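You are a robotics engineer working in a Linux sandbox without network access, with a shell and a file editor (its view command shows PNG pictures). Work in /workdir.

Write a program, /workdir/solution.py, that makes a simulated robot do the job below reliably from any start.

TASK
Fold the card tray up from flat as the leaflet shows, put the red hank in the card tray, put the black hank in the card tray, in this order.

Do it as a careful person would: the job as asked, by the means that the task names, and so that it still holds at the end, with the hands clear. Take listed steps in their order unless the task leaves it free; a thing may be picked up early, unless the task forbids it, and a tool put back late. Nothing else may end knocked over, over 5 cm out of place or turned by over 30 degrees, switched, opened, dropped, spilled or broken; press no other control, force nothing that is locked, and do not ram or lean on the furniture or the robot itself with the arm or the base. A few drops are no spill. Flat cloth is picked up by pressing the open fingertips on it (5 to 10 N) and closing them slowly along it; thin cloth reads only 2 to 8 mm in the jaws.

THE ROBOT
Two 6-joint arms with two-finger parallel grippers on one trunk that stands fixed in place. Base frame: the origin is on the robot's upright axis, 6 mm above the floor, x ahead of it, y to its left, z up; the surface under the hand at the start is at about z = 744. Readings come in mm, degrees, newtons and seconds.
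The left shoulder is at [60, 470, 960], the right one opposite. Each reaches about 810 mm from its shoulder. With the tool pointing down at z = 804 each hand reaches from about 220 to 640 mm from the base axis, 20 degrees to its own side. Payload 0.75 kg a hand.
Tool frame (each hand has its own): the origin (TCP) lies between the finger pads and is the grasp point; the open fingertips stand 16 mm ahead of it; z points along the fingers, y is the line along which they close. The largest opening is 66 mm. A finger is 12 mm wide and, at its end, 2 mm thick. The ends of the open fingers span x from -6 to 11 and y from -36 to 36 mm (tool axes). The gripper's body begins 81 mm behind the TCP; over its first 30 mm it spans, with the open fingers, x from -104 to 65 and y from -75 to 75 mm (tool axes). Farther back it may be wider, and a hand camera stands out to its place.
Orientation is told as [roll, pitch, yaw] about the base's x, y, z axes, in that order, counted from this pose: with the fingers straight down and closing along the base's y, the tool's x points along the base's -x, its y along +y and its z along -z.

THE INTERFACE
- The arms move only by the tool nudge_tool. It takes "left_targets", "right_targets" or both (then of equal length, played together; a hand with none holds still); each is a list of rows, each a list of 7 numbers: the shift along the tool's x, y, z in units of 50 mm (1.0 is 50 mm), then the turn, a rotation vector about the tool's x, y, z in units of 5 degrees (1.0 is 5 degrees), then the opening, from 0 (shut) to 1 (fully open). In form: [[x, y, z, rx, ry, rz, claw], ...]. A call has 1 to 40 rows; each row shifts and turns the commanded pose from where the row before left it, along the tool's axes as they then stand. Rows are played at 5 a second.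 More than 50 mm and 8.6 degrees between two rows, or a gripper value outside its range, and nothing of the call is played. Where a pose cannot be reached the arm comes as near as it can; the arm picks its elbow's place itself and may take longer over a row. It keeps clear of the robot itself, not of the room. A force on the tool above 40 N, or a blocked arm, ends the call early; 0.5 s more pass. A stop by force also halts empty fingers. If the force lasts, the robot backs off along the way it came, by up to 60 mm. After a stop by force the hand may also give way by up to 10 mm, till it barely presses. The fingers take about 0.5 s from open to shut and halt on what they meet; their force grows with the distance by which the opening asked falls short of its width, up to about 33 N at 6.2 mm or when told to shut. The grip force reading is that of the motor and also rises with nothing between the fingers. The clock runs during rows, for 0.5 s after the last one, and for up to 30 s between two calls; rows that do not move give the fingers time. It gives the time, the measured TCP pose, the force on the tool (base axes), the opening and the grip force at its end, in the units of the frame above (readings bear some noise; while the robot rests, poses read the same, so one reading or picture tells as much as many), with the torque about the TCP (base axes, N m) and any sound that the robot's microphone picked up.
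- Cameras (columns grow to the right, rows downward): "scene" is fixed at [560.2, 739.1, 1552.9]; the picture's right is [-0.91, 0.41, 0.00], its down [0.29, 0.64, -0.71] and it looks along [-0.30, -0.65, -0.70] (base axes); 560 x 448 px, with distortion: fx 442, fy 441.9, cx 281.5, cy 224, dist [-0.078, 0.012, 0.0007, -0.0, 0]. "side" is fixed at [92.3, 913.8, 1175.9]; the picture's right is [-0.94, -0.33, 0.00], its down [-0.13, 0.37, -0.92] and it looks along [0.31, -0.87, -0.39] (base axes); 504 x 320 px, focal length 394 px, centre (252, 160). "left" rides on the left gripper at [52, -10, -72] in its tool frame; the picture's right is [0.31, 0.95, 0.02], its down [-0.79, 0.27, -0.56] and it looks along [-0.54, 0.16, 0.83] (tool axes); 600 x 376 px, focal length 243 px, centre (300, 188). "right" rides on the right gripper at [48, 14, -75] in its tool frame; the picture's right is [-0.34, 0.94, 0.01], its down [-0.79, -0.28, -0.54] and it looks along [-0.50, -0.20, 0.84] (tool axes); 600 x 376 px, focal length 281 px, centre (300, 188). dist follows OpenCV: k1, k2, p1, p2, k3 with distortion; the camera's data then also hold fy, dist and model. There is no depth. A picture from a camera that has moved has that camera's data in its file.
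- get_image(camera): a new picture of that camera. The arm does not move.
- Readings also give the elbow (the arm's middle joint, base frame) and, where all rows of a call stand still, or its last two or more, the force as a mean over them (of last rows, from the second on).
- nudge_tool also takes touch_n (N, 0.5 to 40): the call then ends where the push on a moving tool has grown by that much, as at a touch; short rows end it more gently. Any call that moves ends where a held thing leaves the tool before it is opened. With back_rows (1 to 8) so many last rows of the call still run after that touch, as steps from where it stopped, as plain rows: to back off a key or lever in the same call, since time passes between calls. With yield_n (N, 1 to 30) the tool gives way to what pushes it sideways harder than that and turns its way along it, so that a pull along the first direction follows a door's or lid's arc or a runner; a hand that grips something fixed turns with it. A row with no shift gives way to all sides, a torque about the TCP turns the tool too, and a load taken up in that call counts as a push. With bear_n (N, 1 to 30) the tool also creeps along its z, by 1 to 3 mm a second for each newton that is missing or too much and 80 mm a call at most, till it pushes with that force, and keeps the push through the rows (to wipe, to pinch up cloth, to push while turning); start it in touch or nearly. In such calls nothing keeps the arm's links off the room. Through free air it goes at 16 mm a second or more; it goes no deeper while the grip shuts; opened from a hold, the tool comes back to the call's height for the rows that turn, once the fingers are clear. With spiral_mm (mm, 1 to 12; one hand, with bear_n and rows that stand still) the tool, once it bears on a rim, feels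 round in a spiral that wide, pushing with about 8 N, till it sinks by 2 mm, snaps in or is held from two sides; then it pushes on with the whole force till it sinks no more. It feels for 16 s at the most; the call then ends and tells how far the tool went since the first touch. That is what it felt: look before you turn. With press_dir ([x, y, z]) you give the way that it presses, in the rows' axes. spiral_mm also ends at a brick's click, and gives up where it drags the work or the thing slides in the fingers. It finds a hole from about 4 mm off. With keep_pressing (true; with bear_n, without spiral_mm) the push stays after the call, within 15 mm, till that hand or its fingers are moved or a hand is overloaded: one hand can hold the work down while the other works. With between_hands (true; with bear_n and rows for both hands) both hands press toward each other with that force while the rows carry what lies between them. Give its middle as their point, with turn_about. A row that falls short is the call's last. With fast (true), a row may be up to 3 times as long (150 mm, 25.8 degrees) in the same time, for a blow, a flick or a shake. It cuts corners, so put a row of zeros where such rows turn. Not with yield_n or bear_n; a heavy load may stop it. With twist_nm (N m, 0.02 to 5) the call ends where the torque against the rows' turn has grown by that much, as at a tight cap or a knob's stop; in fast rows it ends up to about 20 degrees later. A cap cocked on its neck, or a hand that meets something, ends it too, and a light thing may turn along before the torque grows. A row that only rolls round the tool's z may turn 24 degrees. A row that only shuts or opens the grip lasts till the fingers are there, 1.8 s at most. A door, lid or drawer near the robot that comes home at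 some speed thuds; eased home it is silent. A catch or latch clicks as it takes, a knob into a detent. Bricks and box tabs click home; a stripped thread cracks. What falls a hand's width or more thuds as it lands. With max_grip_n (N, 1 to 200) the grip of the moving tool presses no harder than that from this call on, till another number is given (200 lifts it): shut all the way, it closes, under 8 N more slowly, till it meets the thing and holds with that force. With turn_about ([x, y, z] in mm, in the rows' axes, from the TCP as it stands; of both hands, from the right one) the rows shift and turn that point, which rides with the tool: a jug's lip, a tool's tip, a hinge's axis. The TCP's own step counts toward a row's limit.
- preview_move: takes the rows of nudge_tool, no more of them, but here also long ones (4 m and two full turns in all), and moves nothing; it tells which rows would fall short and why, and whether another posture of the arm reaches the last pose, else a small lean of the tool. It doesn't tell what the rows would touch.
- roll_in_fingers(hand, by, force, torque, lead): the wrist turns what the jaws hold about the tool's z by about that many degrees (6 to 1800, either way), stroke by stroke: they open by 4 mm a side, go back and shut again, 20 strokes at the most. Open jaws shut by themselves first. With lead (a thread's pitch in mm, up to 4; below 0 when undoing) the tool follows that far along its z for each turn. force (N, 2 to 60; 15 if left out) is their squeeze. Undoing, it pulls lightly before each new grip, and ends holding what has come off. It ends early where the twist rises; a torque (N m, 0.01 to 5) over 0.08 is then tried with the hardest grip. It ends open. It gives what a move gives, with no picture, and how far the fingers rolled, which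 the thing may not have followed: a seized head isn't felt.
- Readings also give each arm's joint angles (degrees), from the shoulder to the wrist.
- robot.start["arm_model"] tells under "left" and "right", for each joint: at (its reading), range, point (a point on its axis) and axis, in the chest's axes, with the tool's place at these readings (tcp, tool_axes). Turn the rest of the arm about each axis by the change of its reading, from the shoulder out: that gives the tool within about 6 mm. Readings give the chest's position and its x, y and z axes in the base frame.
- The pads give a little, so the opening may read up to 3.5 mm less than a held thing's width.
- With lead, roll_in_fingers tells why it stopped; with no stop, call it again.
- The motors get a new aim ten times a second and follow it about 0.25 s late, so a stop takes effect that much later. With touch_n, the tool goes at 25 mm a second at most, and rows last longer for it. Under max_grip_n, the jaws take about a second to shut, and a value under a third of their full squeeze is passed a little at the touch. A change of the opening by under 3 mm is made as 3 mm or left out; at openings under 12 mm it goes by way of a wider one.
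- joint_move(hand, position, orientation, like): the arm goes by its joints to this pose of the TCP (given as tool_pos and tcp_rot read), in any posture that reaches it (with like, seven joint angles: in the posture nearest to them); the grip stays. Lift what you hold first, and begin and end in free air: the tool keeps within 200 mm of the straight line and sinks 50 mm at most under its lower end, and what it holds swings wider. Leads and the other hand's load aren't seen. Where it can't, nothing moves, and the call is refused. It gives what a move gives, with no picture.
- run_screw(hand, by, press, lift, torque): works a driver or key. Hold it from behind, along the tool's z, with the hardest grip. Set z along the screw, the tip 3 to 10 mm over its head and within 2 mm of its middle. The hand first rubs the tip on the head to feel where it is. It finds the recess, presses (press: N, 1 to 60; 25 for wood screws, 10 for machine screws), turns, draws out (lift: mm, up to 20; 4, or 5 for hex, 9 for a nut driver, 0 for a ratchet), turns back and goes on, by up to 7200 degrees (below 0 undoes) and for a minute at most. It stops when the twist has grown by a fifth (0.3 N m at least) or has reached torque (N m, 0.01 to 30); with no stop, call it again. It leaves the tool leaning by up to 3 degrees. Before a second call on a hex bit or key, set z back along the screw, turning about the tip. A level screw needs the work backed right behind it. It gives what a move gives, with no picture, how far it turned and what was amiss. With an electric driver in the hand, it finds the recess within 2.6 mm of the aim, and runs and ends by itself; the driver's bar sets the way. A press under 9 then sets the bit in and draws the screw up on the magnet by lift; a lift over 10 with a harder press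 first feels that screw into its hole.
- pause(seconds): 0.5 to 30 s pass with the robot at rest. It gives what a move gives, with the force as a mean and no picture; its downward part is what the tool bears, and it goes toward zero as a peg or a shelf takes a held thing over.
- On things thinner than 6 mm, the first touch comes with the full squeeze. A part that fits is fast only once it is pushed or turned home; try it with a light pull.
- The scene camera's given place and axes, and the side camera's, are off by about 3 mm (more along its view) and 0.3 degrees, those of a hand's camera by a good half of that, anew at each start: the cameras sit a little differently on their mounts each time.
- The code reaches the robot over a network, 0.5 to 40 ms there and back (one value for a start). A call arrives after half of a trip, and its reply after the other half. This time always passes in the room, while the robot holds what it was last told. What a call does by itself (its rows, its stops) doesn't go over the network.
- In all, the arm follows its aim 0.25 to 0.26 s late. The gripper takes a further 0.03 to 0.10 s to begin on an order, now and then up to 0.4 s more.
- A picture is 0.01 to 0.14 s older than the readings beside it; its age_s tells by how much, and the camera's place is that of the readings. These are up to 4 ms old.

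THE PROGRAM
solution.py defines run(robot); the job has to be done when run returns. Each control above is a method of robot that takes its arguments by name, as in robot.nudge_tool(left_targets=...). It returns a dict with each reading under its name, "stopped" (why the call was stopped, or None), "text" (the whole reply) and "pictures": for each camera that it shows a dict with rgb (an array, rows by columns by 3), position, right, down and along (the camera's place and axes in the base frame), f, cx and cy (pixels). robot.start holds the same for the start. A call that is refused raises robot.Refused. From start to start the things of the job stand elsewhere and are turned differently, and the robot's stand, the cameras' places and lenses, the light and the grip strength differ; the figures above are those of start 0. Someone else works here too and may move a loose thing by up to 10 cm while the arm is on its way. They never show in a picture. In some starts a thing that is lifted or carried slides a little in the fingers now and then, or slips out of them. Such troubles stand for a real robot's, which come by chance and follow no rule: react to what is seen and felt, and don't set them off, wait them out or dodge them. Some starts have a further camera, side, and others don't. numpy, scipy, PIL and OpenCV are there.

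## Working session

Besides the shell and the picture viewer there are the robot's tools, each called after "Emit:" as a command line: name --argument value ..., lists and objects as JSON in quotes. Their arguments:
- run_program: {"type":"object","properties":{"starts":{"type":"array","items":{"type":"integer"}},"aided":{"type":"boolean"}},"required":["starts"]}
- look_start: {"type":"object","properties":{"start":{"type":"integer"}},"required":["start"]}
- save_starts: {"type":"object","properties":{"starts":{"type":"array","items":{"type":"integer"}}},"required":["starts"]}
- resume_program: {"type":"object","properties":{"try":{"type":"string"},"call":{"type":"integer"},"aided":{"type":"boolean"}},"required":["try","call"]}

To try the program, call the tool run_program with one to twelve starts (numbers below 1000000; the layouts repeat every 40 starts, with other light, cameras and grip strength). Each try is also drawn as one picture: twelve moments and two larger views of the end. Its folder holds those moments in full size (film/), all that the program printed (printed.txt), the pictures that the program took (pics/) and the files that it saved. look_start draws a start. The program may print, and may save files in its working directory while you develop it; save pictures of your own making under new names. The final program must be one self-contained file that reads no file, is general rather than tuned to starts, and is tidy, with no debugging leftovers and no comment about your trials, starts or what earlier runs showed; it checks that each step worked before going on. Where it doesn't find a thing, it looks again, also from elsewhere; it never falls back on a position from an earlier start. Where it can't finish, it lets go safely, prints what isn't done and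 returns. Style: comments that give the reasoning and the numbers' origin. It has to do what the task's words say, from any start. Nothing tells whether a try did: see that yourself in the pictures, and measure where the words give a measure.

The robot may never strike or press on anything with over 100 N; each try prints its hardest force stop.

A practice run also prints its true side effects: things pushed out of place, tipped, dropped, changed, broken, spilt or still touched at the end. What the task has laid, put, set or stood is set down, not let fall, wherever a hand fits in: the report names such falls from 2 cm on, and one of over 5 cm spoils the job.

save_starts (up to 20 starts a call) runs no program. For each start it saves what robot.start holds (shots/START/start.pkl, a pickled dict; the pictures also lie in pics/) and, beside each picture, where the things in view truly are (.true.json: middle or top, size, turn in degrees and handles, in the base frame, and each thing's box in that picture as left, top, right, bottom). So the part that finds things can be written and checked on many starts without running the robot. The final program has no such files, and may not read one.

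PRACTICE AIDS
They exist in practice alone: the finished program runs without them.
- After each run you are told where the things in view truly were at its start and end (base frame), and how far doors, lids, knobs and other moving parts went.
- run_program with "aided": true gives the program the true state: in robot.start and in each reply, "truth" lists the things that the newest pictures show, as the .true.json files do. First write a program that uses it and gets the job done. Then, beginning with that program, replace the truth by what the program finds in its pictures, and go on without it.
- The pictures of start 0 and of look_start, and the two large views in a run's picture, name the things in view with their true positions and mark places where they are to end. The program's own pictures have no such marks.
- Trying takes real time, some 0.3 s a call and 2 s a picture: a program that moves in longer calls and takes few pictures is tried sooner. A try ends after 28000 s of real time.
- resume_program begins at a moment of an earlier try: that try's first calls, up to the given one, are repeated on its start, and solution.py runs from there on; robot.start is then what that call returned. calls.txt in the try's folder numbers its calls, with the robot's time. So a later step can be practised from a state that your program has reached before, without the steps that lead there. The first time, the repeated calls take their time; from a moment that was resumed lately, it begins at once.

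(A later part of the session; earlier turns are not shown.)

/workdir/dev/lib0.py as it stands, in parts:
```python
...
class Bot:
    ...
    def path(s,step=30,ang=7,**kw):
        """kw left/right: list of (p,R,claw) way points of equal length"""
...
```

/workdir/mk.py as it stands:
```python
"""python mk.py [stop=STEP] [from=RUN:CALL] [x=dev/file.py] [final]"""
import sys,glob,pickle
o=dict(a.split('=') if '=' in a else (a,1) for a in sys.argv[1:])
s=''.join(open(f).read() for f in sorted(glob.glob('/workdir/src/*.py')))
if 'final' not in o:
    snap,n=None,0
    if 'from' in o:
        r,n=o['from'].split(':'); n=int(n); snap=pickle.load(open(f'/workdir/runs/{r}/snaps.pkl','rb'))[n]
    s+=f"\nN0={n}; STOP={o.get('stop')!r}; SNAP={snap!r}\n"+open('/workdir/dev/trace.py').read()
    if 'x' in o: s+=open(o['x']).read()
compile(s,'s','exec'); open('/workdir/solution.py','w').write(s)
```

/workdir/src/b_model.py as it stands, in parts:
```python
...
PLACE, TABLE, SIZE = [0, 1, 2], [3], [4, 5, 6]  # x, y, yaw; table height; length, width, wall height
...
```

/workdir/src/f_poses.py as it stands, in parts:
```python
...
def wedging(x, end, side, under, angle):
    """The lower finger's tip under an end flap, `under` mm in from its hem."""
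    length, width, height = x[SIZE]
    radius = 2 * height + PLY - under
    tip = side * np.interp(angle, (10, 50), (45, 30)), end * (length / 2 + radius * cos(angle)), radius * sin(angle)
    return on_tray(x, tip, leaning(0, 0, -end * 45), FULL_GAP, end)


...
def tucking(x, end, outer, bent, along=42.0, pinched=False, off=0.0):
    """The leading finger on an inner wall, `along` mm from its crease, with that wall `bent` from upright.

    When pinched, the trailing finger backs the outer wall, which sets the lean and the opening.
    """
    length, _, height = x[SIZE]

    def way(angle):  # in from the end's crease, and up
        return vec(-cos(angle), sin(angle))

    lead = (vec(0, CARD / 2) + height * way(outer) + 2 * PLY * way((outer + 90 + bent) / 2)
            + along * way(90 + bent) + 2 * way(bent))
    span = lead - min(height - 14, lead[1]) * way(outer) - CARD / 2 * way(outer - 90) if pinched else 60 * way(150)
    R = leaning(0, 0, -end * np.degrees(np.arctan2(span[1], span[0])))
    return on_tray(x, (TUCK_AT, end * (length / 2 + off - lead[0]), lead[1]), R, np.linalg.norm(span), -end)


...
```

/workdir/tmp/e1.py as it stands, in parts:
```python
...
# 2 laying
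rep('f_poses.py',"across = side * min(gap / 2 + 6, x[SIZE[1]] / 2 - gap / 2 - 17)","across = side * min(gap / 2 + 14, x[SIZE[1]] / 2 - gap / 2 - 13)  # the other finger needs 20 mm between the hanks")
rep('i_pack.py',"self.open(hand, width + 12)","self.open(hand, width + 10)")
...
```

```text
truly, at the start (base frame, mm): card tray middle [341.0, 25.0, 747.0], turned -68.0 degrees; red hank middle [379.0, 324.0, 757.0], turned -86.0 degrees; card tray inside top [345.0, 27.0, 748.0], turned -68.0 degrees; black hank middle [458.0, -377.0, 757.0], turned -41.0 degrees; card tray left back ear middle [383.0, 204.0, 747.0], turned to 0.0 degrees (shut 90.0, open 0.0); card tray right inner wall middle [418.0, -169.0, 747.0], turned to 0.0 degrees (shut 90.0, open 0.0); card tray right wall top middle [407.0, -140.0, 747.0], turned to 0.0 degrees (shut 90.0, open 0.0); card tray right outer wall middle [396.0, -111.0, 747.0], turned to 0.0 degrees (shut 90.0, open 0.0); card tray right front ear middle [300.0, -154.0, 747.0], turned to 0.0 degrees (shut 90.0, open 0.0); card tray left outer wall middle [287.0, 162.0, 747.0], turned to 0.0 degrees (shut 90.0, open 0.0); card tray left wall top middle [275.0, 191.0, 747.0], turned to 0.0 degrees (shut 90.0, open 0.0); card tray left inner wall middle [264.0, 220.0, 747.0], turned to 0.0 degrees (shut 90.0, open 0.0); card tray back wall middle [440.0, 65.0, 747.0], turned to 0.0 degrees (shut 90.0, open 0.0); card tray right back ear middle [494.0, -76.0, 747.0], turned to 0.0 degrees (shut 90.0, open 0.0); card tray left front ear middle [188.0, 127.0, 747.0], turned to 0.0 degrees (shut 90.0, open 0.0); card tray front wall middle [242.0, -14.0, 747.0], turned to 0.0 degrees (shut 90.0, open 0.0)
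truly, at the end (base frame, mm): card tray middle [370.0, -15.0, 747.0], turned -87.0 degrees; red hank middle [410.0, -9.0, 760.0], turned 94.0 degrees; card tray inside top [375.0, -15.0, 748.0], turned -87.0 degrees; black hank middle [332.0, -21.0, 760.0], turned 94.0 degrees; card tray right wall top middle [377.0, -131.0, 803.0], turned to 83.4 degrees (shut 90.0, open 0.0); card tray right front ear middle [333.0, -133.0, 774.0], turned to 89.6 degrees (shut 90.0, open 0.0); card tray right outer wall middle [377.0, -134.0, 775.0], turned to 89.5 degrees (shut 90.0, open 0.0); card tray right inner wall middle [376.0, -127.0, 776.0], turned to 95.8 degrees (shut 90.0, open 0.0); card tray right back ear middle [420.0, -128.0, 774.0], turned to 89.6 degrees (shut 90.0, open 0.0)
truly, parts that move: card tray left back ear turns from 90 (shut) to 0 (open) degrees: 0 at the start, -23.3 to 139.4 on the way, 89.6 at the end; card tray right inner wall turns from 90 (shut) to 0 (open) degrees: 0 at the start, 0 to 110.3 on the way, 95.8 at the end; card tray right wall top turns from 90 (shut) to 0 (open) degrees: 0 at the start, 0 to 98.1 on the way, 83.4 at the end; card tray right outer wall turns from 90 (shut) to 0 (open) degrees: 0 at the start, -0.1 to 91.9 on the way, 89.5 at the end; card tray right front ear turns from 90 (shut) to 0 (open) degrees: 0 at the start, -16.8 to 141.3 on the way, 89.6 at the end; card tray left outer wall turns from 90 (shut) to 0 (open) degrees: 0 at the start, 0 to 90.5 on the way, 89.5 at the end; card tray left wall top turns from 90 (shut) to 0 (open) degrees: 0 at the start, 0 to 99 on the way, 83.1 at the end; card tray left inner wall turns from 90 (shut) to 0 (open) degrees: 0 at the start, 0 to 109.2 on the way, 96.1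 at the end

start 234: the program ran to its end; ended at 880 s after 582 calls; force stops 0; side effects: none; picture: runs/061_start234/film.png
truly, at the start (base frame, mm): card tray middle [448.0, 27.0, 744.0], turned -89.0 degrees; red hank middle [483.0, 352.0, 756.0], turned 86.0 degrees; card tray inside top [453.0, 27.0, 746.0], turned -89.0 degrees; black hank middle [367.0, -321.0, 756.0], turned -66.0 degrees; card tray left front ear middle [342.0, 163.0, 744.0], turned to 0.0 degrees (shut 90.0, open 0.0); card tray right front ear middle [349.0, -114.0, 744.0], turned to 0.0 degrees (shut 90.0, open 0.0); card tray front wall middle [344.0, 24.0, 744.0], turned to 0.0 degrees (shut 90.0, open 0.0); card tray left outer wall middle [445.0, 164.0, 744.0], turned to 0.0 degrees (shut 90.0, open 0.0); card tray left wall top middle [444.0, 196.0, 744.0], turned to 0.0 degrees (shut 90.0, open 0.0); card tray right wall top middle [452.0, -143.0, 744.0], turned to 0.0 degrees (shut 90.0, open 0.0); card tray right inner wall middle [453.0, -174.0, 744.0], turned to 0.0 degrees (shut 90.0, open 0.0); card tray right outer wall middle [451.0, -111.0, 744.0], turned to 0.0 degrees (shut 90.0, open 0.0); card tray left inner wall middle [444.0, 228.0, 744.0], turned to 0.0 degrees (shut 90.0, open 0.0); card tray left back ear middle [548.0, 168.0, 744.0], turned to 0.0 degrees (shut 90.0, open 0.0); card tray back wall middle [552.0, 29.0, 744.0], turned to 0.0 degrees (shut 90.0, open 0.0); card tray right back ear middle [554.0, -110.0, 744.0], turned to 0.0 degrees (shut 90.0, open 0.0)
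truly, at the end (base frame, mm): card tray middle [413.0, 8.0, 744.0], turned -87.0 degrees; red hank middle [449.0, 14.0, 759.0], turned -85.0 degrees; card tray inside top [417.0, 8.0, 746.0], turned -87.0 degrees; black hank middle [378.0, 2.0, 759.0], turned 96.0 degrees; card tray left wall top middle [407.0, 114.0, 802.0], turned to 83.8 degrees (shut 90.0, open 0.0); card tray left outer wall middle [407.0, 117.0, 773.0], turned to 89.5 degrees (shut 90.0, open 0.0); card tray left inner wall middle [408.0, 110.0, 774.0], turned to 95.5 degrees (shut 90.0, open 0.0); card tray front wall middle [337.0, 5.0, 773.0], turned to 89.3 degrees (shut 90.0, open 0.0); card tray right wall top middle [418.0, -97.0, 802.0], turned to 83.0 degrees (shut 90.0, open 0.0); card tray right outer wall middle [418.0, -100.0, 773.0], turned to 89.5 degrees (shut 90.0, open 0.0); card tray right inner wall middle [417.0, -93.0, 775.0], turned to 96.2 degrees (shut 90.0, open 0.0)
truly, parts that move: card tray left front ear turns from 90 (shut) to 0 (open) degrees: 0 at the start, -13.9 to 141.6 on the way, 89.6 at the end; card tray right front ear turns from 90 (shut) to 0 (open) degrees: 0 at the start, -13.9 to 141.5 on the way, 89.6 at the end; card tray front wall turns from 90 (shut) to 0 (open) degrees: 0 at the start, 0 to 141.4 on the way, 89.3 at the end; card tray left outer wall turns from 90 (shut) to 0 (open) degrees: 0 at the start, 0 to 90.5 on the way, 89.5 at the end; card tray left wall top turns from 90 (shut) to 0 (open) degrees: 0 at the start, 0 to 99.4 on the way, 83.8 at the end; card tray right wall top turns from 90 (shut) to 0 (open) degrees: 0 at the start, 0 to 98.9 on the way, 83 at the end; card tray right inner wall turns from 90 (shut) to 0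 (open) degrees: 0 at the start, 0 to 110.3 on the way, 96.2 at the end; card tray right outer wall turns from 90 (shut) to 0 (open) degrees: 0 at the start, 0 to 92.3 on the way, 89.5 at the end
While trying to put the red hank in: it slipped out of the fingers
While trying to put the black hank in: it slipped out of the fingers

start 236: the program ran to its end; ended at 854 s after 570 calls; force stops 0; side effects: none; picture: runs/061_start236/film.png
truly, at the start (base frame, mm): card tray middle [393.0, 21.0, 748.0], turned -84.0 degrees; red hank middle [308.0, 341.0, 758.0], turned 115.0 degrees; card tray inside top [398.0, 22.0, 749.0], turned -84.0 degrees; black hank middle [362.0, -348.0, 758.0], turned 13.0 degrees; card tray right front ear middle [304.0, -128.0, 748.0], turned to 0.0 degrees (shut 90.0, open 0.0); card tray left front ear middle [276.0, 150.0, 748.0], turned to 0.0 degrees (shut 90.0, open 0.0); card tray left outer wall middle [379.0, 160.0, 748.0], turned to 0.0 degrees (shut 90.0, open 0.0); card tray right wall top middle [411.0, -150.0, 748.0], turned to 0.0 degrees (shut 90.0, open 0.0); card tray right outer wall middle [407.0, -117.0, 748.0], turned to 0.0 degrees (shut 90.0, open 0.0); card tray left wall top middle [376.0, 193.0, 748.0], turned to 0.0 degrees (shut 90.0, open 0.0); card tray right inner wall middle [414.0, -183.0, 748.0], turned to 0.0 degrees (shut 90.0, open 0.0); card tray left inner wall middle [373.0, 225.0, 748.0], turned to 0.0 degrees (shut 90.0, open 0.0); card tray front wall middle [288.0, 11.0, 748.0], turned to 0.0 degrees (shut 90.0, open 0.0); card tray left back ear middle [483.0, 171.0, 748.0], turned to 0.0 degrees (shut 90.0, open 0.0); card tray right back ear middle [511.0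, -107.0, 748.0], turned to 0.0 degrees (shut 90.0, open 0.0); card tray back wall middle [498.0, 32.0, 748.0], turned to 0.0 degrees (shut 90.0, open 0.0)
truly, at the end (base frame, mm): card tray middle [389.0, 10.0, 748.0], turned -89.0 degrees; red hank middle [423.0, 15.0, 761.0], turned -88.0 degrees; card tray inside top [394.0, 10.0, 749.0], turned -89.0 degrees; black hank middle [354.0, 12.0, 761.0], turned 91.0 degrees; card tray left wall top middle [388.0, 117.0, 808.0], turned to 83.3 degrees (shut 90.0, open 0.0); card tray left outer wall middle [388.0, 120.0, 778.0], turned to 89.6 degrees (shut 90.0, open 0.0); card tray left inner wall middle [388.0, 113.0, 779.0], turned to 96.0 degrees (shut 90.0, open 0.0); card tray front wall middle [313.0, 9.0, 778.0], turned to 89.3 degrees (shut 90.0, open 0.0); card tray right wall top middle [391.0, -96.0, 808.0], turned to 83.2 degrees (shut 90.0, open 0.0); card tray right outer wall middle [391.0, -99.0, 778.0], turned to 89.6 degrees (shut 90.0, open 0.0); card tray right inner wall middle [391.0, -92.0, 779.0], turned to 96.0 degrees (shut 90.0, open 0.0)
truly, parts that move: card tray right front ear turns from 90 (shut) to 0 (open) degrees: 0 at the start, -22.9 to 141.6 on the way, 89.6 at the end; card tray left front ear turns from 90 (shut) to 0 (open) degrees: 0 at the start, -22.9 to 141.2 on the way, 89.6 at the end; card tray left outer wall turns from 90 (shut) to 0 (open) degrees: 0 at the start, 0 to 90.4 on the way, 89.6 at the end; card tray right wall top turns from 90 (shut) to 0 (open) degrees: 0 at the start, 0 to 97.4 on the way, 83.2 at the end; card tray right outer wall turns from 90 (shut) to 0 (open) degrees: 0 at the start, 0 to 91.7 on the way, 89.6 at the end; card tray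 left wall top turns from 90 (shut) to 0 (open) degrees: 0 at the start, -0.1 to 99.2 on the way, 83.3 at the end; card tray right inner wall turns from 90 (shut) to 0 (open) degrees: 0 at the start, 0 to 110.5 on the way, 96 at the end; card tray left inner wall turns from 90 (shut) to 0 (open) degrees: 0 at the start, -0.1 to 109.7 on the way, 96 at the end

start 224: the program ran to its end; ended at 878 s after 570 calls; force stops 0; side effects: none; picture: runs/061_start224/film.png
truly, at the start (base frame, mm): card tray middle [406.0, -26.0, 749.0], turned -46.0 degrees; red hank middle [251.0, 288.0, 760.0], turned -82.0 degrees; card tray inside top [409.0, -23.0, 750.0], turned -46.0 degrees; black hank middle [615.0, -343.0, 760.0], turned -71.0 degrees; card tray left outer wall middle [314.0, 71.0, 749.0], turned to 0.0 degrees (shut 90.0, open 0.0); card tray left wall top middle [292.0, 93.0, 749.0], turned to 0.0 degrees (shut 90.0, open 0.0); card tray left inner wall middle [271.0, 116.0, 749.0], turned to 0.0 degrees (shut 90.0, open 0.0); card tray left back ear middle [386.0, 143.0, 749.0], turned to 0.0 degrees (shut 90.0, open 0.0); card tray left front ear middle [239.0, 2.0, 749.0], turned to 0.0 degrees (shut 90.0, open 0.0); card tray back wall middle [481.0, 46.0, 749.0], turned to 0.0 degrees (shut 90.0, open 0.0); card tray front wall middle [332.0, -97.0, 749.0], turned to 0.0 degrees (shut 90.0, open 0.0); card tray right outer wall middle [499.0, -122.0, 749.0], turned to 0.0 degrees (shut 90.0, open 0.0); card tray right back ear middle [574.0, -53.0, 749.0], turned to 0.0 degrees (shut 90.0, open 0.0); leaflet middle [658.0, 215.0, 880.0], turned -39.0 degrees; card tray right wall top middle [520.0, -145.0, 749.0],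 turned to 0.0 degrees (shut 90.0, open 0.0); card tray right front ear middle [427.0, -194.0, 749.0], turned to 0.0 degrees (shut 90.0, open 0.0)
truly, at the end (base frame, mm): card tray middle [394.0, -5.0, 749.0], turned -83.0 degrees; red hank middle [437.0, 12.0, 763.0], turned 101.0 degrees; card tray inside top [398.0, -5.0, 750.0], turned -83.0 degrees; black hank middle [358.0, -8.0, 763.0], turned 101.0 degrees; card tray left wall top middle [381.0, 97.0, 805.0], turned to 83.0 degrees (shut 90.0, open 0.0); card tray left outer wall middle [381.0, 100.0, 777.0], turned to 89.5 degrees (shut 90.0, open 0.0); card tray left inner wall middle [381.0, 93.0, 778.0], turned to 96.2 degrees (shut 90.0, open 0.0)
truly, parts that move: card tray left outer wall turns from 90 (shut) to 0 (open) degrees: 0 at the start, 0 to 90.5 on the way, 89.5 at the end; card tray left wall top turns from 90 (shut) to 0 (open) degrees: 0 at the start, 0 to 99.5 on the way, 83 at the end; card tray left inner wall turns from 90 (shut) to 0 (open) degrees: 0 at the start, 0 to 109.5 on the way, 96.2 at the end; card tray left back ear turns from 90 (shut) to 0 (open) degrees: 0 at the start, -11.6 to 138.5 on the way, 89.6 at the end; card tray left front ear turns from 90 (shut) to 0 (open) degrees: 0 at the start, -12.9 to 141.9 on the way, 89.6 at the end; card tray back wall turns from 90 (shut) to 0 (open) degrees: 0 at the start, 0 to 140.3 on the way, 89.4 at the end; card tray front wall turns from 90 (shut) to 0 (open) degrees: 0 at the start, 0 to 140.9 on the way, 89.4 at the end; card tray right outer wall turns from 90 (shut) to 0 (open) degrees: 0 at the start, 0 to 92.7 on the way, 89.5 at the end

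start 229: the program ran to its end; ended at 956 s after 633 calls; force stops 0; side effects: none; picture: runs/061_start229/film.png
truly, at the start (base frame, mm): card tray middle [335.0, -168.0, 749.0], turned -126.0 degrees; red hank middle [325.0, 216.0, 759.0], turned -156.0 degrees; card tray inside top [338.0, -170.0, 750.0], turned -126.0 degrees; black hank middle [408.0, -497.0, 759.0], turned -88.0 degrees; card tray right back ear middle [335.0, -326.0, 749.0], turned to 0.0 degrees (shut 90.0, open 0.0); card tray right inner wall middle [225.0, -318.0, 749.0], turned to 0.0 degrees (shut 90.0, open 0.0); card tray right wall top middle [243.0, -294.0, 749.0], turned to 0.0 degrees (shut 90.0, open 0.0); card tray right outer wall middle [260.0, -270.0, 749.0], turned to 0.0 degrees (shut 90.0, open 0.0); card tray left front ear middle [335.0, -10.0, 749.0], turned to 0.0 degrees (shut 90.0, open 0.0); card tray back wall middle [411.0, -224.0, 749.0], turned to 0.0 degrees (shut 90.0, open 0.0); card tray front wall middle [258.0, -112.0, 749.0], turned to 0.0 degrees (shut 90.0, open 0.0); card tray left outer wall middle [410.0, -66.0, 749.0], turned to 0.0 degrees (shut 90.0, open 0.0); card tray left wall top middle [427.0, -42.0, 749.0], turned to 0.0 degrees (shut 90.0, open 0.0); card tray left inner wall middle [444.0, -18.0, 749.0], turned to 0.0 degrees (shut 90.0, open 0.0); card tray left back ear middle [486.0, -121.0, 749.0], turned to 0.0 degrees (shut 90.0, open 0.0); leaflet middle [642.0, -117.0, 880.0], turned -75.0 degrees
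truly, at the end (base frame, mm): card tray middle [367.0, -16.0, 749.0], turned -91.0 degrees; red hank middle [402.0, -14.0, 762.0], turned 91.0 degrees; card tray inside top [371.0, -16.0, 750.0], turned -91.0 degrees; black hank middle [336.0, -13.0, 762.0], turned 89.0 degrees; card tray right wall top middle [365.0, -113.0, 802.0], turned to 83.4 degrees (shut 90.0, open 0.0); card tray right outer wall middle [365.0, -116.0, 775.0], turned to 89.5 degrees (shut 90.0, open 0.0); card tray right inner wall middle [365.0, -109.0, 776.0], turned to 95.8 degrees (shut 90.0, open 0.0); card tray left wall top middle [369.0, 81.0, 802.0], turned to 83.4 degrees (shut 90.0, open 0.0); card tray left outer wall middle [369.0, 84.0, 775.0], turned to 89.5 degrees (shut 90.0, open 0.0)
truly, parts that move: card tray right back ear turns from 90 (shut) to 0 (open) degrees: 0 at the start, -12.2 to 141.7 on the way, 89.6 at the end; card tray right inner wall turns from 90 (shut) to 0 (open) degrees: 0 at the start, 0 to 110.9 on the way, 95.8 at the end; card tray right wall top turns from 90 (shut) to 0 (open) degrees: 0 at the start, 0 to 98.3 on the way, 83.4 at the end; card tray right outer wall turns from 90 (shut) to 0 (open) degrees: 0 at the start, 0 to 90.6 on the way, 89.5 at the end; card tray left front ear turns from 90 (shut) to 0 (open) degrees: 0 at the start, -27.9 to 140.7 on the way, 89.6 at the end; card tray back wall turns from 90 (shut) to 0 (open) degrees: 0 at the start, 0 to 142.2 on the way, 89.4 at the end; card tray front wall turns from 90 (shut) to 0 (open) degrees: 0 at the start, 0 to 146.5 on the way, 89.4 at the end; card tray left outer wall turns from 90 (shut) to 0 (open) degrees: 0 at the start, -1.2 to 90.5 on the way, 89.5 at the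 end

start 207: the program ran to its end; ended at 850 s after 576 calls; force stops 0; side effects: none; picture: runs/061_start207/film.png
truly, at the start (base frame, mm): card tray middle [314.0, 37.0, 747.0], turned -83.0 degrees; red hank middle [370.0, 412.0, 757.0], turned -4.0 degrees; card tray inside top [319.0, 37.0, 748.0], turned -83.0 degrees; black hank middle [397.0, -266.0, 757.0], turned -144.0 degrees; card tray right outer wall middle [331.0, -107.0, 747.0], turned to 0.0 degrees (shut 90.0, open 0.0); card tray left back ear middle [403.0, 193.0, 747.0], turned to 0.0 degrees (shut 90.0, open 0.0); card tray left outer wall middle [297.0, 180.0, 747.0], turned to 0.0 degrees (shut 90.0, open 0.0); card tray right wall top middle [335.0, -142.0, 747.0], turned to 0.0 degrees (shut 90.0, open 0.0); card tray left wall top middle [293.0, 215.0, 747.0], turned to 0.0 degrees (shut 90.0, open 0.0); card tray right back ear middle [437.0, -94.0, 747.0], turned to 0.0 degrees (shut 90.0, open 0.0); card tray left inner wall middle [289.0, 249.0, 747.0], turned to 0.0 degrees (shut 90.0, open 0.0); card tray right inner wall middle [339.0, -176.0, 747.0], turned to 0.0 degrees (shut 90.0, open 0.0); card tray back wall middle [421.0, 49.0, 747.0], turned to 0.0 degrees (shut 90.0, open 0.0); card tray right front ear middle [225.0, -119.0, 747.0], turned to 0.0 degrees (shut 90.0, open 0.0); card tray front wall middle [207.0, 24.0, 747.0], turned to 0.0 degrees (shut 90.0, open 0.0); card tray left front ear middle [191.0, 168.0, 747.0], turned to 0.0 degrees (shut 90.0, open 0.0)
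truly, at the end (base frame, mm): card tray middle [345.0, 44.0, 747.0], turned -92.0 degrees; red hank middle [382.0, 47.0, 760.0], turned -90.0 degrees; card tray inside top [349.0, 44.0, 748.0], turned -92.0 degrees; black hank middle [305.0, 47.0, 760.0], turned -89.0 degrees; card tray left wall top middle [348.0, 155.0, 810.0], turned to 83.8 degrees (shut 90.0, open 0.0); card tray left outer wall middle [348.0, 158.0, 778.0], turned to 89.6 degrees (shut 90.0, open 0.0); card tray left inner wall middle [348.0, 151.0, 779.0], turned to 95.5 degrees (shut 90.0, open 0.0); card tray front wall middle [268.0, 46.0, 778.0], turned to 89.3 degrees (shut 90.0, open 0.0); card tray right wall top middle [342.0, -66.0, 810.0], turned to 83.7 degrees (shut 90.0, open 0.0); card tray back wall middle [422.0, 42.0, 778.0], turned to 89.3 degrees (shut 90.0, open 0.0); card tray right inner wall middle [342.0, -62.0, 779.0], turned to 95.6 degrees (shut 90.0, open 0.0); card tray right outer wall middle [342.0, -69.0, 778.0], turned to 89.6 degrees (shut 90.0, open 0.0); card tray right back ear middle [384.0, -67.0, 777.0], turned to 89.6 degrees (shut 90.0, open 0.0)
truly, parts that move: card tray right outer wall turns from 90 (shut) to 0 (open) degrees: 0 at the start, -0.1 to 91 on the way, 89.6 at the end; card tray left back ear turns from 90 (shut) to 0 (open) degrees: 0 at the start, -23.8 to 139 on the way, 89.6 at the end; card tray left outer wall turns from 90 (shut) to 0 (open) degrees: 0 at the start, 0 to 90.4 on the way, 89.6 at the end; card tray right wall top turns from 90 (shut) to 0 (open) degrees: 0 at the start, 0 to 99.6 on the way, 83.7 at the end; card tray left wall top turns from 90 (shut) to 0 (open) degrees: 0 at the start, 0 to 99.2 on the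 way, 83.8 at the end; card tray right back ear turns from 90 (shut) to 0 (open) degrees: 0 at the start, -23.8 to 139.4 on the way, 89.6 at the end; card tray left inner wall turns from 90 (shut) to 0 (open) degrees: 0 at the start, 0 to 109.5 on the way, 95.5 at the end; card tray right inner wall turns from 90 (shut) to 0 (open) degrees: 0 at the start, 0 to 110.8 on the way, 95.6 at the end

start 216: the program ran to its end; ended at 869 s after 571 calls; force stops 0; side effects: none; picture: runs/061_start216/film.png
truly, at the start (base frame, mm): card tray middle [320.0, 69.0, 750.0], turned -61.0 degrees; red hank middle [291.0, 380.0, 761.0], turned -7.0 degrees; card tray inside top [324.0, 71.0, 751.0], turned -61.0 degrees; black hank middle [563.0, -301.0, 761.0], turned 119.0 degrees; card tray right front ear middle [294.0, -102.0, 750.0], turned to 0.0 degrees (shut 90.0, open 0.0); card tray front wall middle [227.0, 18.0, 750.0], turned to 0.0 degrees (shut 90.0, open 0.0); card tray right outer wall middle [385.0, -51.0, 750.0], turned to 0.0 degrees (shut 90.0, open 0.0); card tray right wall top middle [402.0, -81.0, 750.0], turned to 0.0 degrees (shut 90.0, open 0.0); card tray right inner wall middle [418.0, -110.0, 750.0], turned to 0.0 degrees (shut 90.0, open 0.0); card tray left outer wall middle [254.0, 189.0, 750.0], turned to 0.0 degrees (shut 90.0, open 0.0); card tray left back ear middle [346.0, 239.0, 750.0], turned to 0.0 degrees (shut 90.0, open 0.0); card tray left wall top middle [238.0, 218.0, 750.0], turned to 0.0 degrees (shut 90.0, open 0.0); card tray back wall middle [413.0, 120.0, 750.0], turned to 0.0 degrees (shut 90.0, open 0.0); card tray left inner wall middle [222.0, 247.0, 750.0], turned to 0.0 degrees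 (shut 90.0, open 0.0); card tray right back ear middle [477.0, -1.0, 750.0], turned to 0.0 degrees (shut 90.0, open 0.0); card tray left front ear middle [162.0, 139.0, 750.0], turned to 0.0 degrees (shut 90.0, open 0.0)
truly, at the end (base frame, mm): card tray middle [348.0, 26.0, 750.0], turned -84.0 degrees; red hank middle [382.0, 38.0, 764.0], turned -82.0 degrees; card tray inside top [352.0, 26.0, 751.0], turned -84.0 degrees; black hank middle [313.0, 22.0, 764.0], turned -81.0 degrees; card tray left wall top middle [336.0, 129.0, 811.0], turned to 83.5 degrees (shut 90.0, open 0.0); card tray left outer wall middle [336.0, 132.0, 780.0], turned to 89.6 degrees (shut 90.0, open 0.0); card tray left inner wall middle [337.0, 125.0, 781.0], turned to 95.8 degrees (shut 90.0, open 0.0); card tray right wall top middle [359.0, -77.0, 811.0], turned to 83.0 degrees (shut 90.0, open 0.0); card tray right front ear middle [318.0, -81.0, 779.0], turned to 89.6 degrees (shut 90.0, open 0.0); card tray right outer wall middle [360.0, -80.0, 780.0], turned to 89.6 degrees (shut 90.0, open 0.0); card tray right inner wall middle [359.0, -73.0, 781.0], turned to 96.2 degrees (shut 90.0, open 0.0)
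truly, parts that move: card tray right front ear turns from 90 (shut) to 0 (open) degrees: 0 at the start, -16.5 to 141.1 on the way, 89.6 at the end; card tray front wall turns from 90 (shut) to 0 (open) degrees: 0 at the start, 0 to 142.3 on the way, 89.3 at the end; card tray right outer wall turns from 90 (shut) to 0 (open) degrees: 0 at the start, 0 to 91.1 on the way, 89.6 at the end; card tray right wall top turns from 90 (shut) to 0 (open) degrees: 0 at the start, 0 to 98.8 on the way, 83 at the end; card tray right inner wall turns from 90 (shut) to 0 (open) degrees: 0 at the start, 0 to 110.1 on the way, 96.2 at the end; card tray left outer wall turns from 90 (shut) to 0 (open) degrees: 0 at the start, 0 to 90.4 on the way, 89.6 at the end; card tray left back ear turns from 90 (shut) to 0 (open) degrees: 0 at the start, -22.5 to 139.1 on the way, 89.6 at the end; card tray left wall top turns from 90 (shut) to 0 (open) degrees: 0 at the start, 0 to 98.1 on the way, 83.5 at the end

start 203: the program ran to its end; ended at 1192 s after 778 calls; force stops 0; side effects: none; picture: runs/061_start203/film.png
truly, at the start (base frame, mm): card tray middle [500.0, -19.0, 755.0], turned 92.0 degrees; red hank middle [430.0, 360.0, 766.0], turned -168.0 degrees; card tray inside top [495.0, -20.0, 757.0], turned 92.0 degrees; black hank middle [469.0, -422.0, 766.0], turned -66.0 degrees; card tray right back ear middle [389.0, 107.0, 755.0], turned to 0.0 degrees (shut 90.0, open 0.0); card tray right inner wall middle [494.0, 179.0, 755.0], turned to 0.0 degrees (shut 90.0, open 0.0); card tray right wall top middle [495.0, 145.0, 755.0], turned to 0.0 degrees (shut 90.0, open 0.0); card tray right outer wall middle [496.0, 111.0, 755.0],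 turned to 0.0 degrees (shut 90.0, open 0.0); card tray back wall middle [391.0, -23.0, 755.0], turned to 0.0 degrees (shut 90.0, open 0.0); card tray right front ear middle [603.0, 114.0, 755.0], turned to 0.0 degrees (shut 90.0, open 0.0); card tray left back ear middle [396.0, -153.0, 755.0], turned to 0.0 degrees (shut 90.0, open 0.0); card tray front wall middle [608.0, -16.0, 755.0], turned to 0.0 degrees (shut 90.0, open 0.0); card tray left outer wall middle [503.0, -149.0, 755.0], turned to 0.0 degrees (shut 90.0, open 0.0); card tray left wall top middle [504.0, -184.0, 755.0], turned to 0.0 degrees (shut 90.0, open 0.0); card tray left inner wall middle [505.0, -218.0, 755.0], turned to 0.0 degrees (shut 90.0, open 0.0)
truly, at the end (base frame, mm): card tray middle [448.0, -25.0, 755.0], turned 91.0 degrees; red hank middle [430.0, 360.0, 766.0], turned -168.0 degrees; card tray inside top [444.0, -25.0, 757.0], turned 91.0 degrees; black hank middle [469.0, -422.0, 766.0], turned -66.0 degrees; card tray right inner wall middle [444.0, 146.0, 824.0], turned to 1.0 degrees (shut 90.0, open 0.0); card tray right back ear middle [399.0, 75.0, 789.0], turned to 81.3 degrees (shut 90.0, open 0.0); card tray right wall top middle [445.0, 122.0, 800.0], turned to 1.0 degrees (shut 90.0, open 0.0); card tray left inner wall middle [451.0, -133.0, 822.0], turned to 72.8 degrees (shut 90.0, open 0.0); card tray left back ear middle [404.0, -126.0, 789.0], turned to 82.4 degrees (shut 90.0, open 0.0); card tray right outer wall middle [445.0, 97.0, 777.0], turned to 43.0 degrees (shut 90.0, open 0.0); card tray left outer wall middle [451.0, -143.0, 780.0], turned to 52.1 degrees (shut 90.0, open 0.0); card tray back wall middle [367.0, -26.0, 786.0], turned to 83.1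 degrees (shut 90.0, open 0.0); card tray left front ear middle [498.0, -124.0, 790.0], turned to 81.0 degrees (shut 90.0, open 0.0); card tray right front ear middle [494.0, 77.0, 790.0], turned to 81.1 degrees (shut 90.0, open 0.0)
truly, parts that move: card tray right back ear turns from 90 (shut) to 0 (open) degrees: 0 at the start, -8.8 to 139.8 on the way, 81.3 at the end; card tray right inner wall turns from 90 (shut) to 0 (open) degrees: 0 at the start, 0 to 6.4 on the way, 1 at the end; card tray right wall top turns from 90 (shut) to 0 (open) degrees: 0 at the start, 0 to 7.2 on the way, 1 at the end; card tray right outer wall turns from 90 (shut) to 0 (open) degrees: 0 at the start, 0 to 85 on the way, 43 at the end; card tray back wall turns from 90 (shut) to 0 (open) degrees: 0 at the start, 0 to 139.1 on the way, 83.1 at the end; card tray right front ear turns from 90 (shut) to 0 (open) degrees: 0 at the start, -3.7 to 138.6 on the way, 81.1 at the end; card tray left back ear turns from 90 (shut) to 0 (open) degrees: 0 at the start, -8.8 to 140.9 on the way, 82.4 at the end; card tray front wall turns from 90 (shut) to 0 (open) degrees: 0 at the start, 0 to 136.5 on the way, 81.3 at the end
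While trying to raise 1 long wall(s): an arm fell short
Not done: close the right end; close the left end; put the red hank in; put the black hank in

start 237: the program ran to its end; ended at 895 s after 602 calls; force stops 0; side effects: none; picture: runs/061_start237/film.png
truly, at the start (base frame, mm): card tray middle [484.0, -21.0, 754.0], turned -94.0 degrees; red hank middle [398.0, 352.0, 764.0], turned 179.0 degrees; card tray inside top [488.0, -21.0, 756.0], turned -94.0 degrees; black hank middle [477.0, -306.0, 764.0], turned 158.0 degrees; card tray right front ear middle [373.0, -143.0, 754.0], turned to 0.0 degrees (shut 90.0, open 0.0); card tray front wall middle [381.0, -14.0, 754.0], turned to 0.0 degrees (shut 90.0, open 0.0); card tray right outer wall middle [475.0, -146.0, 754.0], turned to 0.0 degrees (shut 90.0, open 0.0); card tray right wall top middle [473.0, -176.0, 754.0], turned to 0.0 degrees (shut 90.0, open 0.0); card tray right inner wall middle [471.0, -206.0, 754.0], turned to 0.0 degrees (shut 90.0, open 0.0); card tray left front ear middle [392.0, 115.0, 754.0], turned to 0.0 degrees (shut 90.0, open 0.0); card tray right back ear middle [576.0, -157.0, 754.0], turned to 0.0 degrees (shut 90.0, open 0.0); card tray back wall middle [586.0, -28.0, 754.0], turned to 0.0 degrees (shut 90.0, open 0.0); card tray left outer wall middle [493.0, 104.0, 754.0], turned to 0.0 degrees (shut 90.0, open 0.0); card tray left wall top middle [495.0, 134.0, 754.0], turned to 0.0 degrees (shut 90.0, open 0.0); card tray left inner wall middle [497.0, 164.0, 754.0], turned to 0.0 degrees (shut 90.0, open 0.0); card tray left back ear middle [594.0, 101.0, 754.0], turned to 0.0 degrees (shut 90.0, open 0.0)
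truly, at the end (base frame, mm): card tray middle [438.0, -33.0, 754.0], turned -95.0 degrees; red hank middle [472.0, -30.0, 767.0], turned 91.0 degrees; card tray inside top [442.0, -33.0, 756.0], turned -95.0 degrees; black hank middle [401.0, -30.0, 767.0], turned 86.0 degrees; card tray right wall top middle [430.0, -128.0, 808.0], turned to 83.6 degrees (shut 90.0, open 0.0); card tray left wall top middle [446.0, 62.0, 808.0], turned to 83.2 degrees (shut 90.0, open 0.0); card tray right outer wall middle [430.0, -132.0, 781.0], turned to 89.5 degrees (shut 90.0, open 0.0); card tray right inner wall middle [430.0, -125.0, 782.0], turned to 95.6 degrees (shut 90.0, open 0.0); card tray front wall middle [362.0, -27.0, 781.0], turned to 89.4 degrees (shut 90.0, open 0.0); card tray left outer wall middle [446.0, 66.0, 781.0], turned to 89.5 degrees (shut 90.0, open 0.0); card tray left inner wall middle [446.0, 58.0, 782.0], turned to 96.0 degrees (shut 90.0, open 0.0)
truly, parts that move: card tray right front ear turns from 90 (shut) to 0 (open) degrees: 0 at the start, -9 to 140.7 on the way, 89.6 at the end; card tray front wall turns from 90 (shut) to 0 (open) degrees: 0 at the start, 0 to 138.9 on the way, 89.4 at the end; card tray right outer wall turns from 90 (shut) to 0 (open) degrees: 0 at the start, 0 to 92.8 on the way, 89.5 at the end; card tray right wall top turns from 90 (shut) to 0 (open) degrees: 0 at the start, 0 to 99.7 on the way, 83.6 at the end; card tray right inner wall turns from 90 (shut) to 0 (open) degrees: 0 at the start, 0 to 110.2 on the way, 95.6 at the end; card tray left front ear turns from 90 (shut) to 0 (open) degrees: 0 at the start, -9 to 141.9 on the way, 89.6 at the end; card tray right back ear turns from 90 (shut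) to 0 (open) degrees: 0 at the start, -16.7 to 140 on the way, 89.6 at the end; card tray back wall turns from 90 (shut) to 0 (open) degrees: 0 at the start, 0 to 142.2 on the way, 89.4 at the end
```

View /workdir/runs/061_start203/film.png

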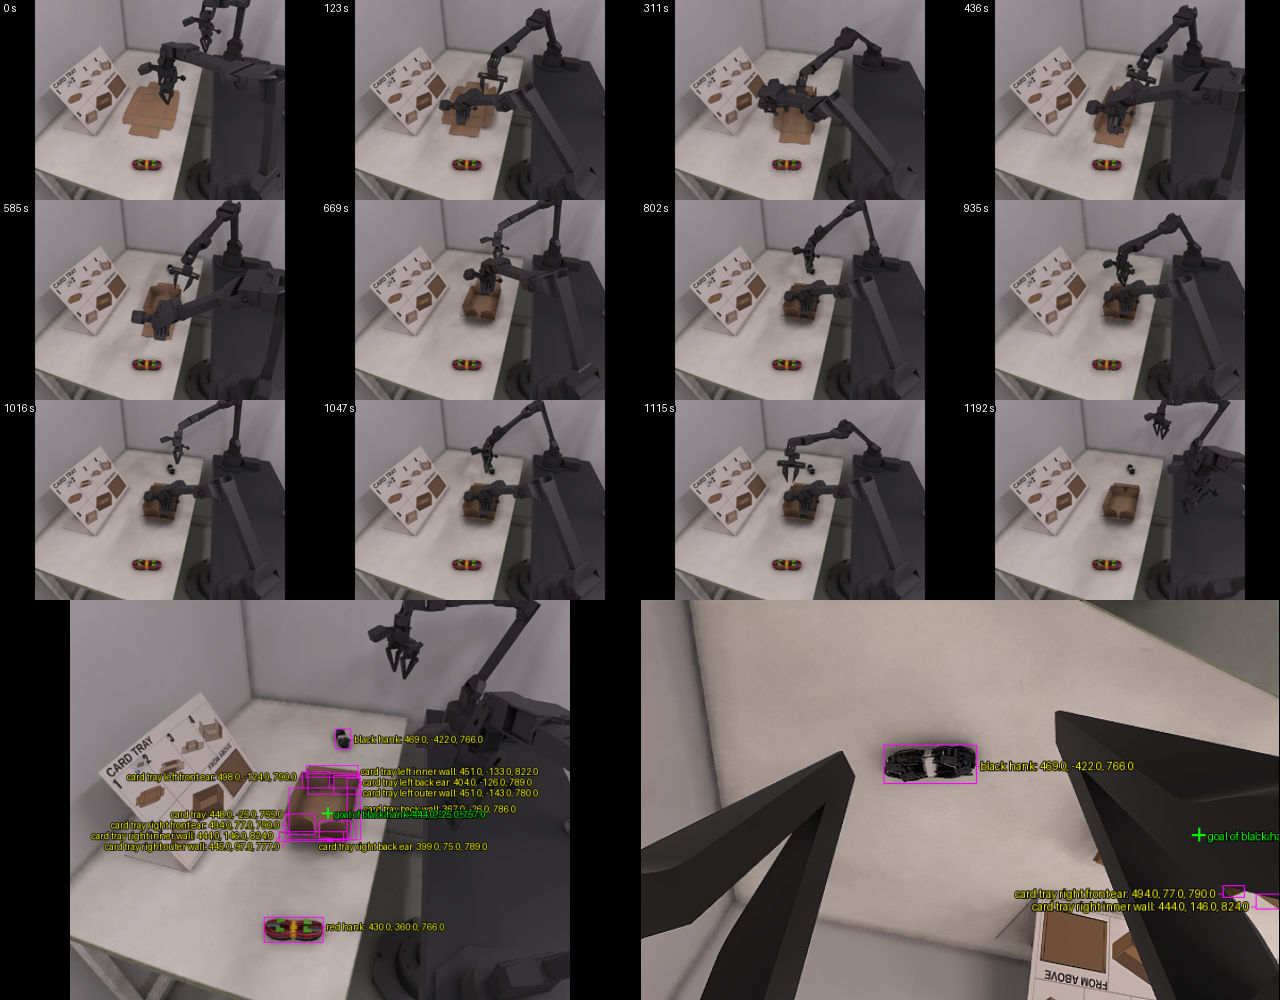

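```bash
cd /workdir && cp solution.py final061.py; sed -n 395,470p runs/061_start203/calls.txt | cut -c1-130; ls runs/061_start203/pics | wc -l
```

```text
395 612.4 s nudge_tool
396 613.9 s nudge_tool
397 616.4 s nudge_tool
398 618.3 s nudge_tool
399 618.3 s get_image
400 618.3 s get_image
401 618.3 s get_image
402 618.4 s get_image
403 624.2 s nudge_tool
404 628.9 s nudge_tool
405 628.9 s get_image
406 628.9 s get_image
407 629.0 s get_image
408 629.0 s get_image
409 633.0 s nudge_tool
410 635.6 s nudge_tool
411 637.6 s nudge_tool
412 639.1 s nudge_tool
413 641.0 s nudge_tool
414 642.5 s nudge_tool
415 648.2 s nudge_tool
416 653.7 s pause
417 657.2 s nudge_tool
418 658.7 s nudge_tool
419 661.1 s nudge_tool
420 663.3 s nudge_tool
421 663.3 s get_image
422 663.3 s get_image
423 663.3 s get_image
424 663.4 s get_image
425 669.3 s nudge_tool
426 669.3 s get_image
427 669.3 s get_image
428 669.4 s get_image
429 669.4 s get_image
430 672.0 s nudge_tool
431 674.1 s nudge_tool
432 676.2 s nudge_tool
433 680.9 s nudge_tool
434 681.0 s get_image
435 681.0 s get_image
436 681.0 s get_image
437 681.0 s get_image
438 682.9 s nudge_tool
439 684.2 s nudge_tool
440 685.1 s nudge_tool
441 687.6 s pause
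442 688.7 s nudge_tool
443 691.6 s nudge_tool
444 691.6 s get_image
445 691.7 s get_image
446 691.7 s get_image
447 691.7 s get_image
448 693.5 s nudge_tool
449 695.3 s nudge_tool
450 696.2 s nudge_tool
451 698.7 s pause
452 699.8 s nudge_tool
453 704.9 s nudge_tool
454 704.9 s get_image
455 705.0 s get_image
456 705.0 s get_image
457 705.0 s get_image
458 707.0 s nudge_tool
459 710.4 s nudge_tool
460 711.6 s nudge_tool
461 713.0 s nudge_tool
462 714.3 s nudge_tool
463 715.5 s nudge_tool
464 716.4 s nudge_tool
465 717.3 s nudge_tool
466 718.7 s nudge_tool
467 719.4 s nudge_tool
468 720.8 s nudge_tool
469 722.1 s nudge_tool
470 725.6 s pause
572
```

```bash
cd /workdir && python - <<'E'
import sys; sys.path.insert(0,'/workdir'); from ed import *
rep('f_poses.py','''    length, width, height = x[SIZE]
    radius''','''    length, _, height = x[SIZE]
    radius''')
E
python mk.py stop=pack
```

```text
(no output)
```

Emit:
run_program --starts '[203]' --aided true

```text
start 203: the program ran to its end; ended at 803 s after 516 calls; force stops 0; side effects: none; picture: runs/062_start203/film.png
truly, at the start (base frame, mm): card tray middle [500.0, -19.0, 755.0], turned 92.0 degrees; red hank middle [430.0, 360.0, 766.0], turned -168.0 degrees; card tray inside top [495.0, -20.0, 757.0], turned 92.0 degrees; black hank middle [469.0, -422.0, 766.0], turned -66.0 degrees; card tray right back ear middle [389.0, 107.0, 755.0], turned to 0.0 degrees (shut 90.0, open 0.0); card tray right inner wall middle [494.0, 179.0, 755.0], turned to 0.0 degrees (shut 90.0, open 0.0); card tray right wall top middle [495.0, 145.0, 755.0], turned to 0.0 degrees (shut 90.0, open 0.0); card tray right outer wall middle [496.0, 111.0, 755.0], turned to 0.0 degrees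 (shut 90.0, open 0.0); card tray back wall middle [391.0, -23.0, 755.0], turned to 0.0 degrees (shut 90.0, open 0.0); card tray right front ear middle [603.0, 114.0, 755.0], turned to 0.0 degrees (shut 90.0, open 0.0); card tray left back ear middle [396.0, -153.0, 755.0], turned to 0.0 degrees (shut 90.0, open 0.0); card tray front wall middle [608.0, -16.0, 755.0], turned to 0.0 degrees (shut 90.0, open 0.0); card tray left outer wall middle [503.0, -149.0, 755.0], turned to 0.0 degrees (shut 90.0, open 0.0); card tray left wall top middle [504.0, -184.0, 755.0], turned to 0.0 degrees (shut 90.0, open 0.0); card tray left inner wall middle [505.0, -218.0, 755.0], turned to 0.0 degrees (shut 90.0, open 0.0)
truly, at the end (base frame, mm): card tray middle [448.0, -7.0, 755.0], turned 97.0 degrees; red hank middle [430.0, 360.0, 766.0], turned -168.0 degrees; card tray inside top [443.0, -7.0, 757.0], turned 97.0 degrees; black hank middle [469.0, -422.0, 766.0], turned -66.0 degrees; card tray right wall top middle [437.0, 88.0, 818.0], turned to 83.6 degrees (shut 90.0, open 0.0); card tray left wall top middle [459.0, -102.0, 818.0], turned to 83.4 degrees (shut 90.0, open 0.0); card tray right outer wall middle [436.0, 92.0, 786.0], turned to 89.6 degrees (shut 90.0, open 0.0); card tray left outer wall middle [459.0, -105.0, 786.0], turned to 89.6 degrees (shut 90.0, open 0.0); card tray right inner wall middle [437.0, 84.0, 787.0], turned to 95.7 degrees (shut 90.0, open 0.0); card tray left inner wall middle [458.0, -98.0, 788.0], turned to 95.9 degrees (shut 90.0, open 0.0); card tray right front ear middle [479.0, 93.0, 785.0], turned to 89.6 degrees (shut 90.0, open 0.0); card tray back wall middle [371.0, -16.0, 786.0], turned to 89.3 degrees (shut 90.0,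 open 0.0); card tray front wall middle [525.0, 2.0, 786.0], turned to 89.3 degrees (shut 90.0, open 0.0); leaflet middle [802.0, 50.0, 886.0], turned -93.0 degrees
truly, parts that move: card tray right back ear turns from 90 (shut) to 0 (open) degrees: 0 at the start, -10.5 to 139.1 on the way, 89.6 at the end; card tray right inner wall turns from 90 (shut) to 0 (open) degrees: 0 at the start, 0 to 109.2 on the way, 95.7 at the end; card tray right wall top turns from 90 (shut) to 0 (open) degrees: 0 at the start, 0 to 98.8 on the way, 83.6 at the end; card tray right outer wall turns from 90 (shut) to 0 (open) degrees: 0 at the start, -0.1 to 90.4 on the way, 89.6 at the end; card tray back wall turns from 90 (shut) to 0 (open) degrees: 0 at the start, 0 to 139.9 on the way, 89.3 at the end; card tray right front ear turns from 90 (shut) to 0 (open) degrees: 0 at the start, -12.8 to 139.5 on the way, 89.6 at the end; card tray left back ear turns from 90 (shut) to 0 (open) degrees: 0 at the start, -10.5 to 141.4 on the way, 89.6 at the end; card tray front wall turns from 90 (shut) to 0 (open) degrees: 0 at the start, 0 to 141 on the way, 89.3 at the end
```

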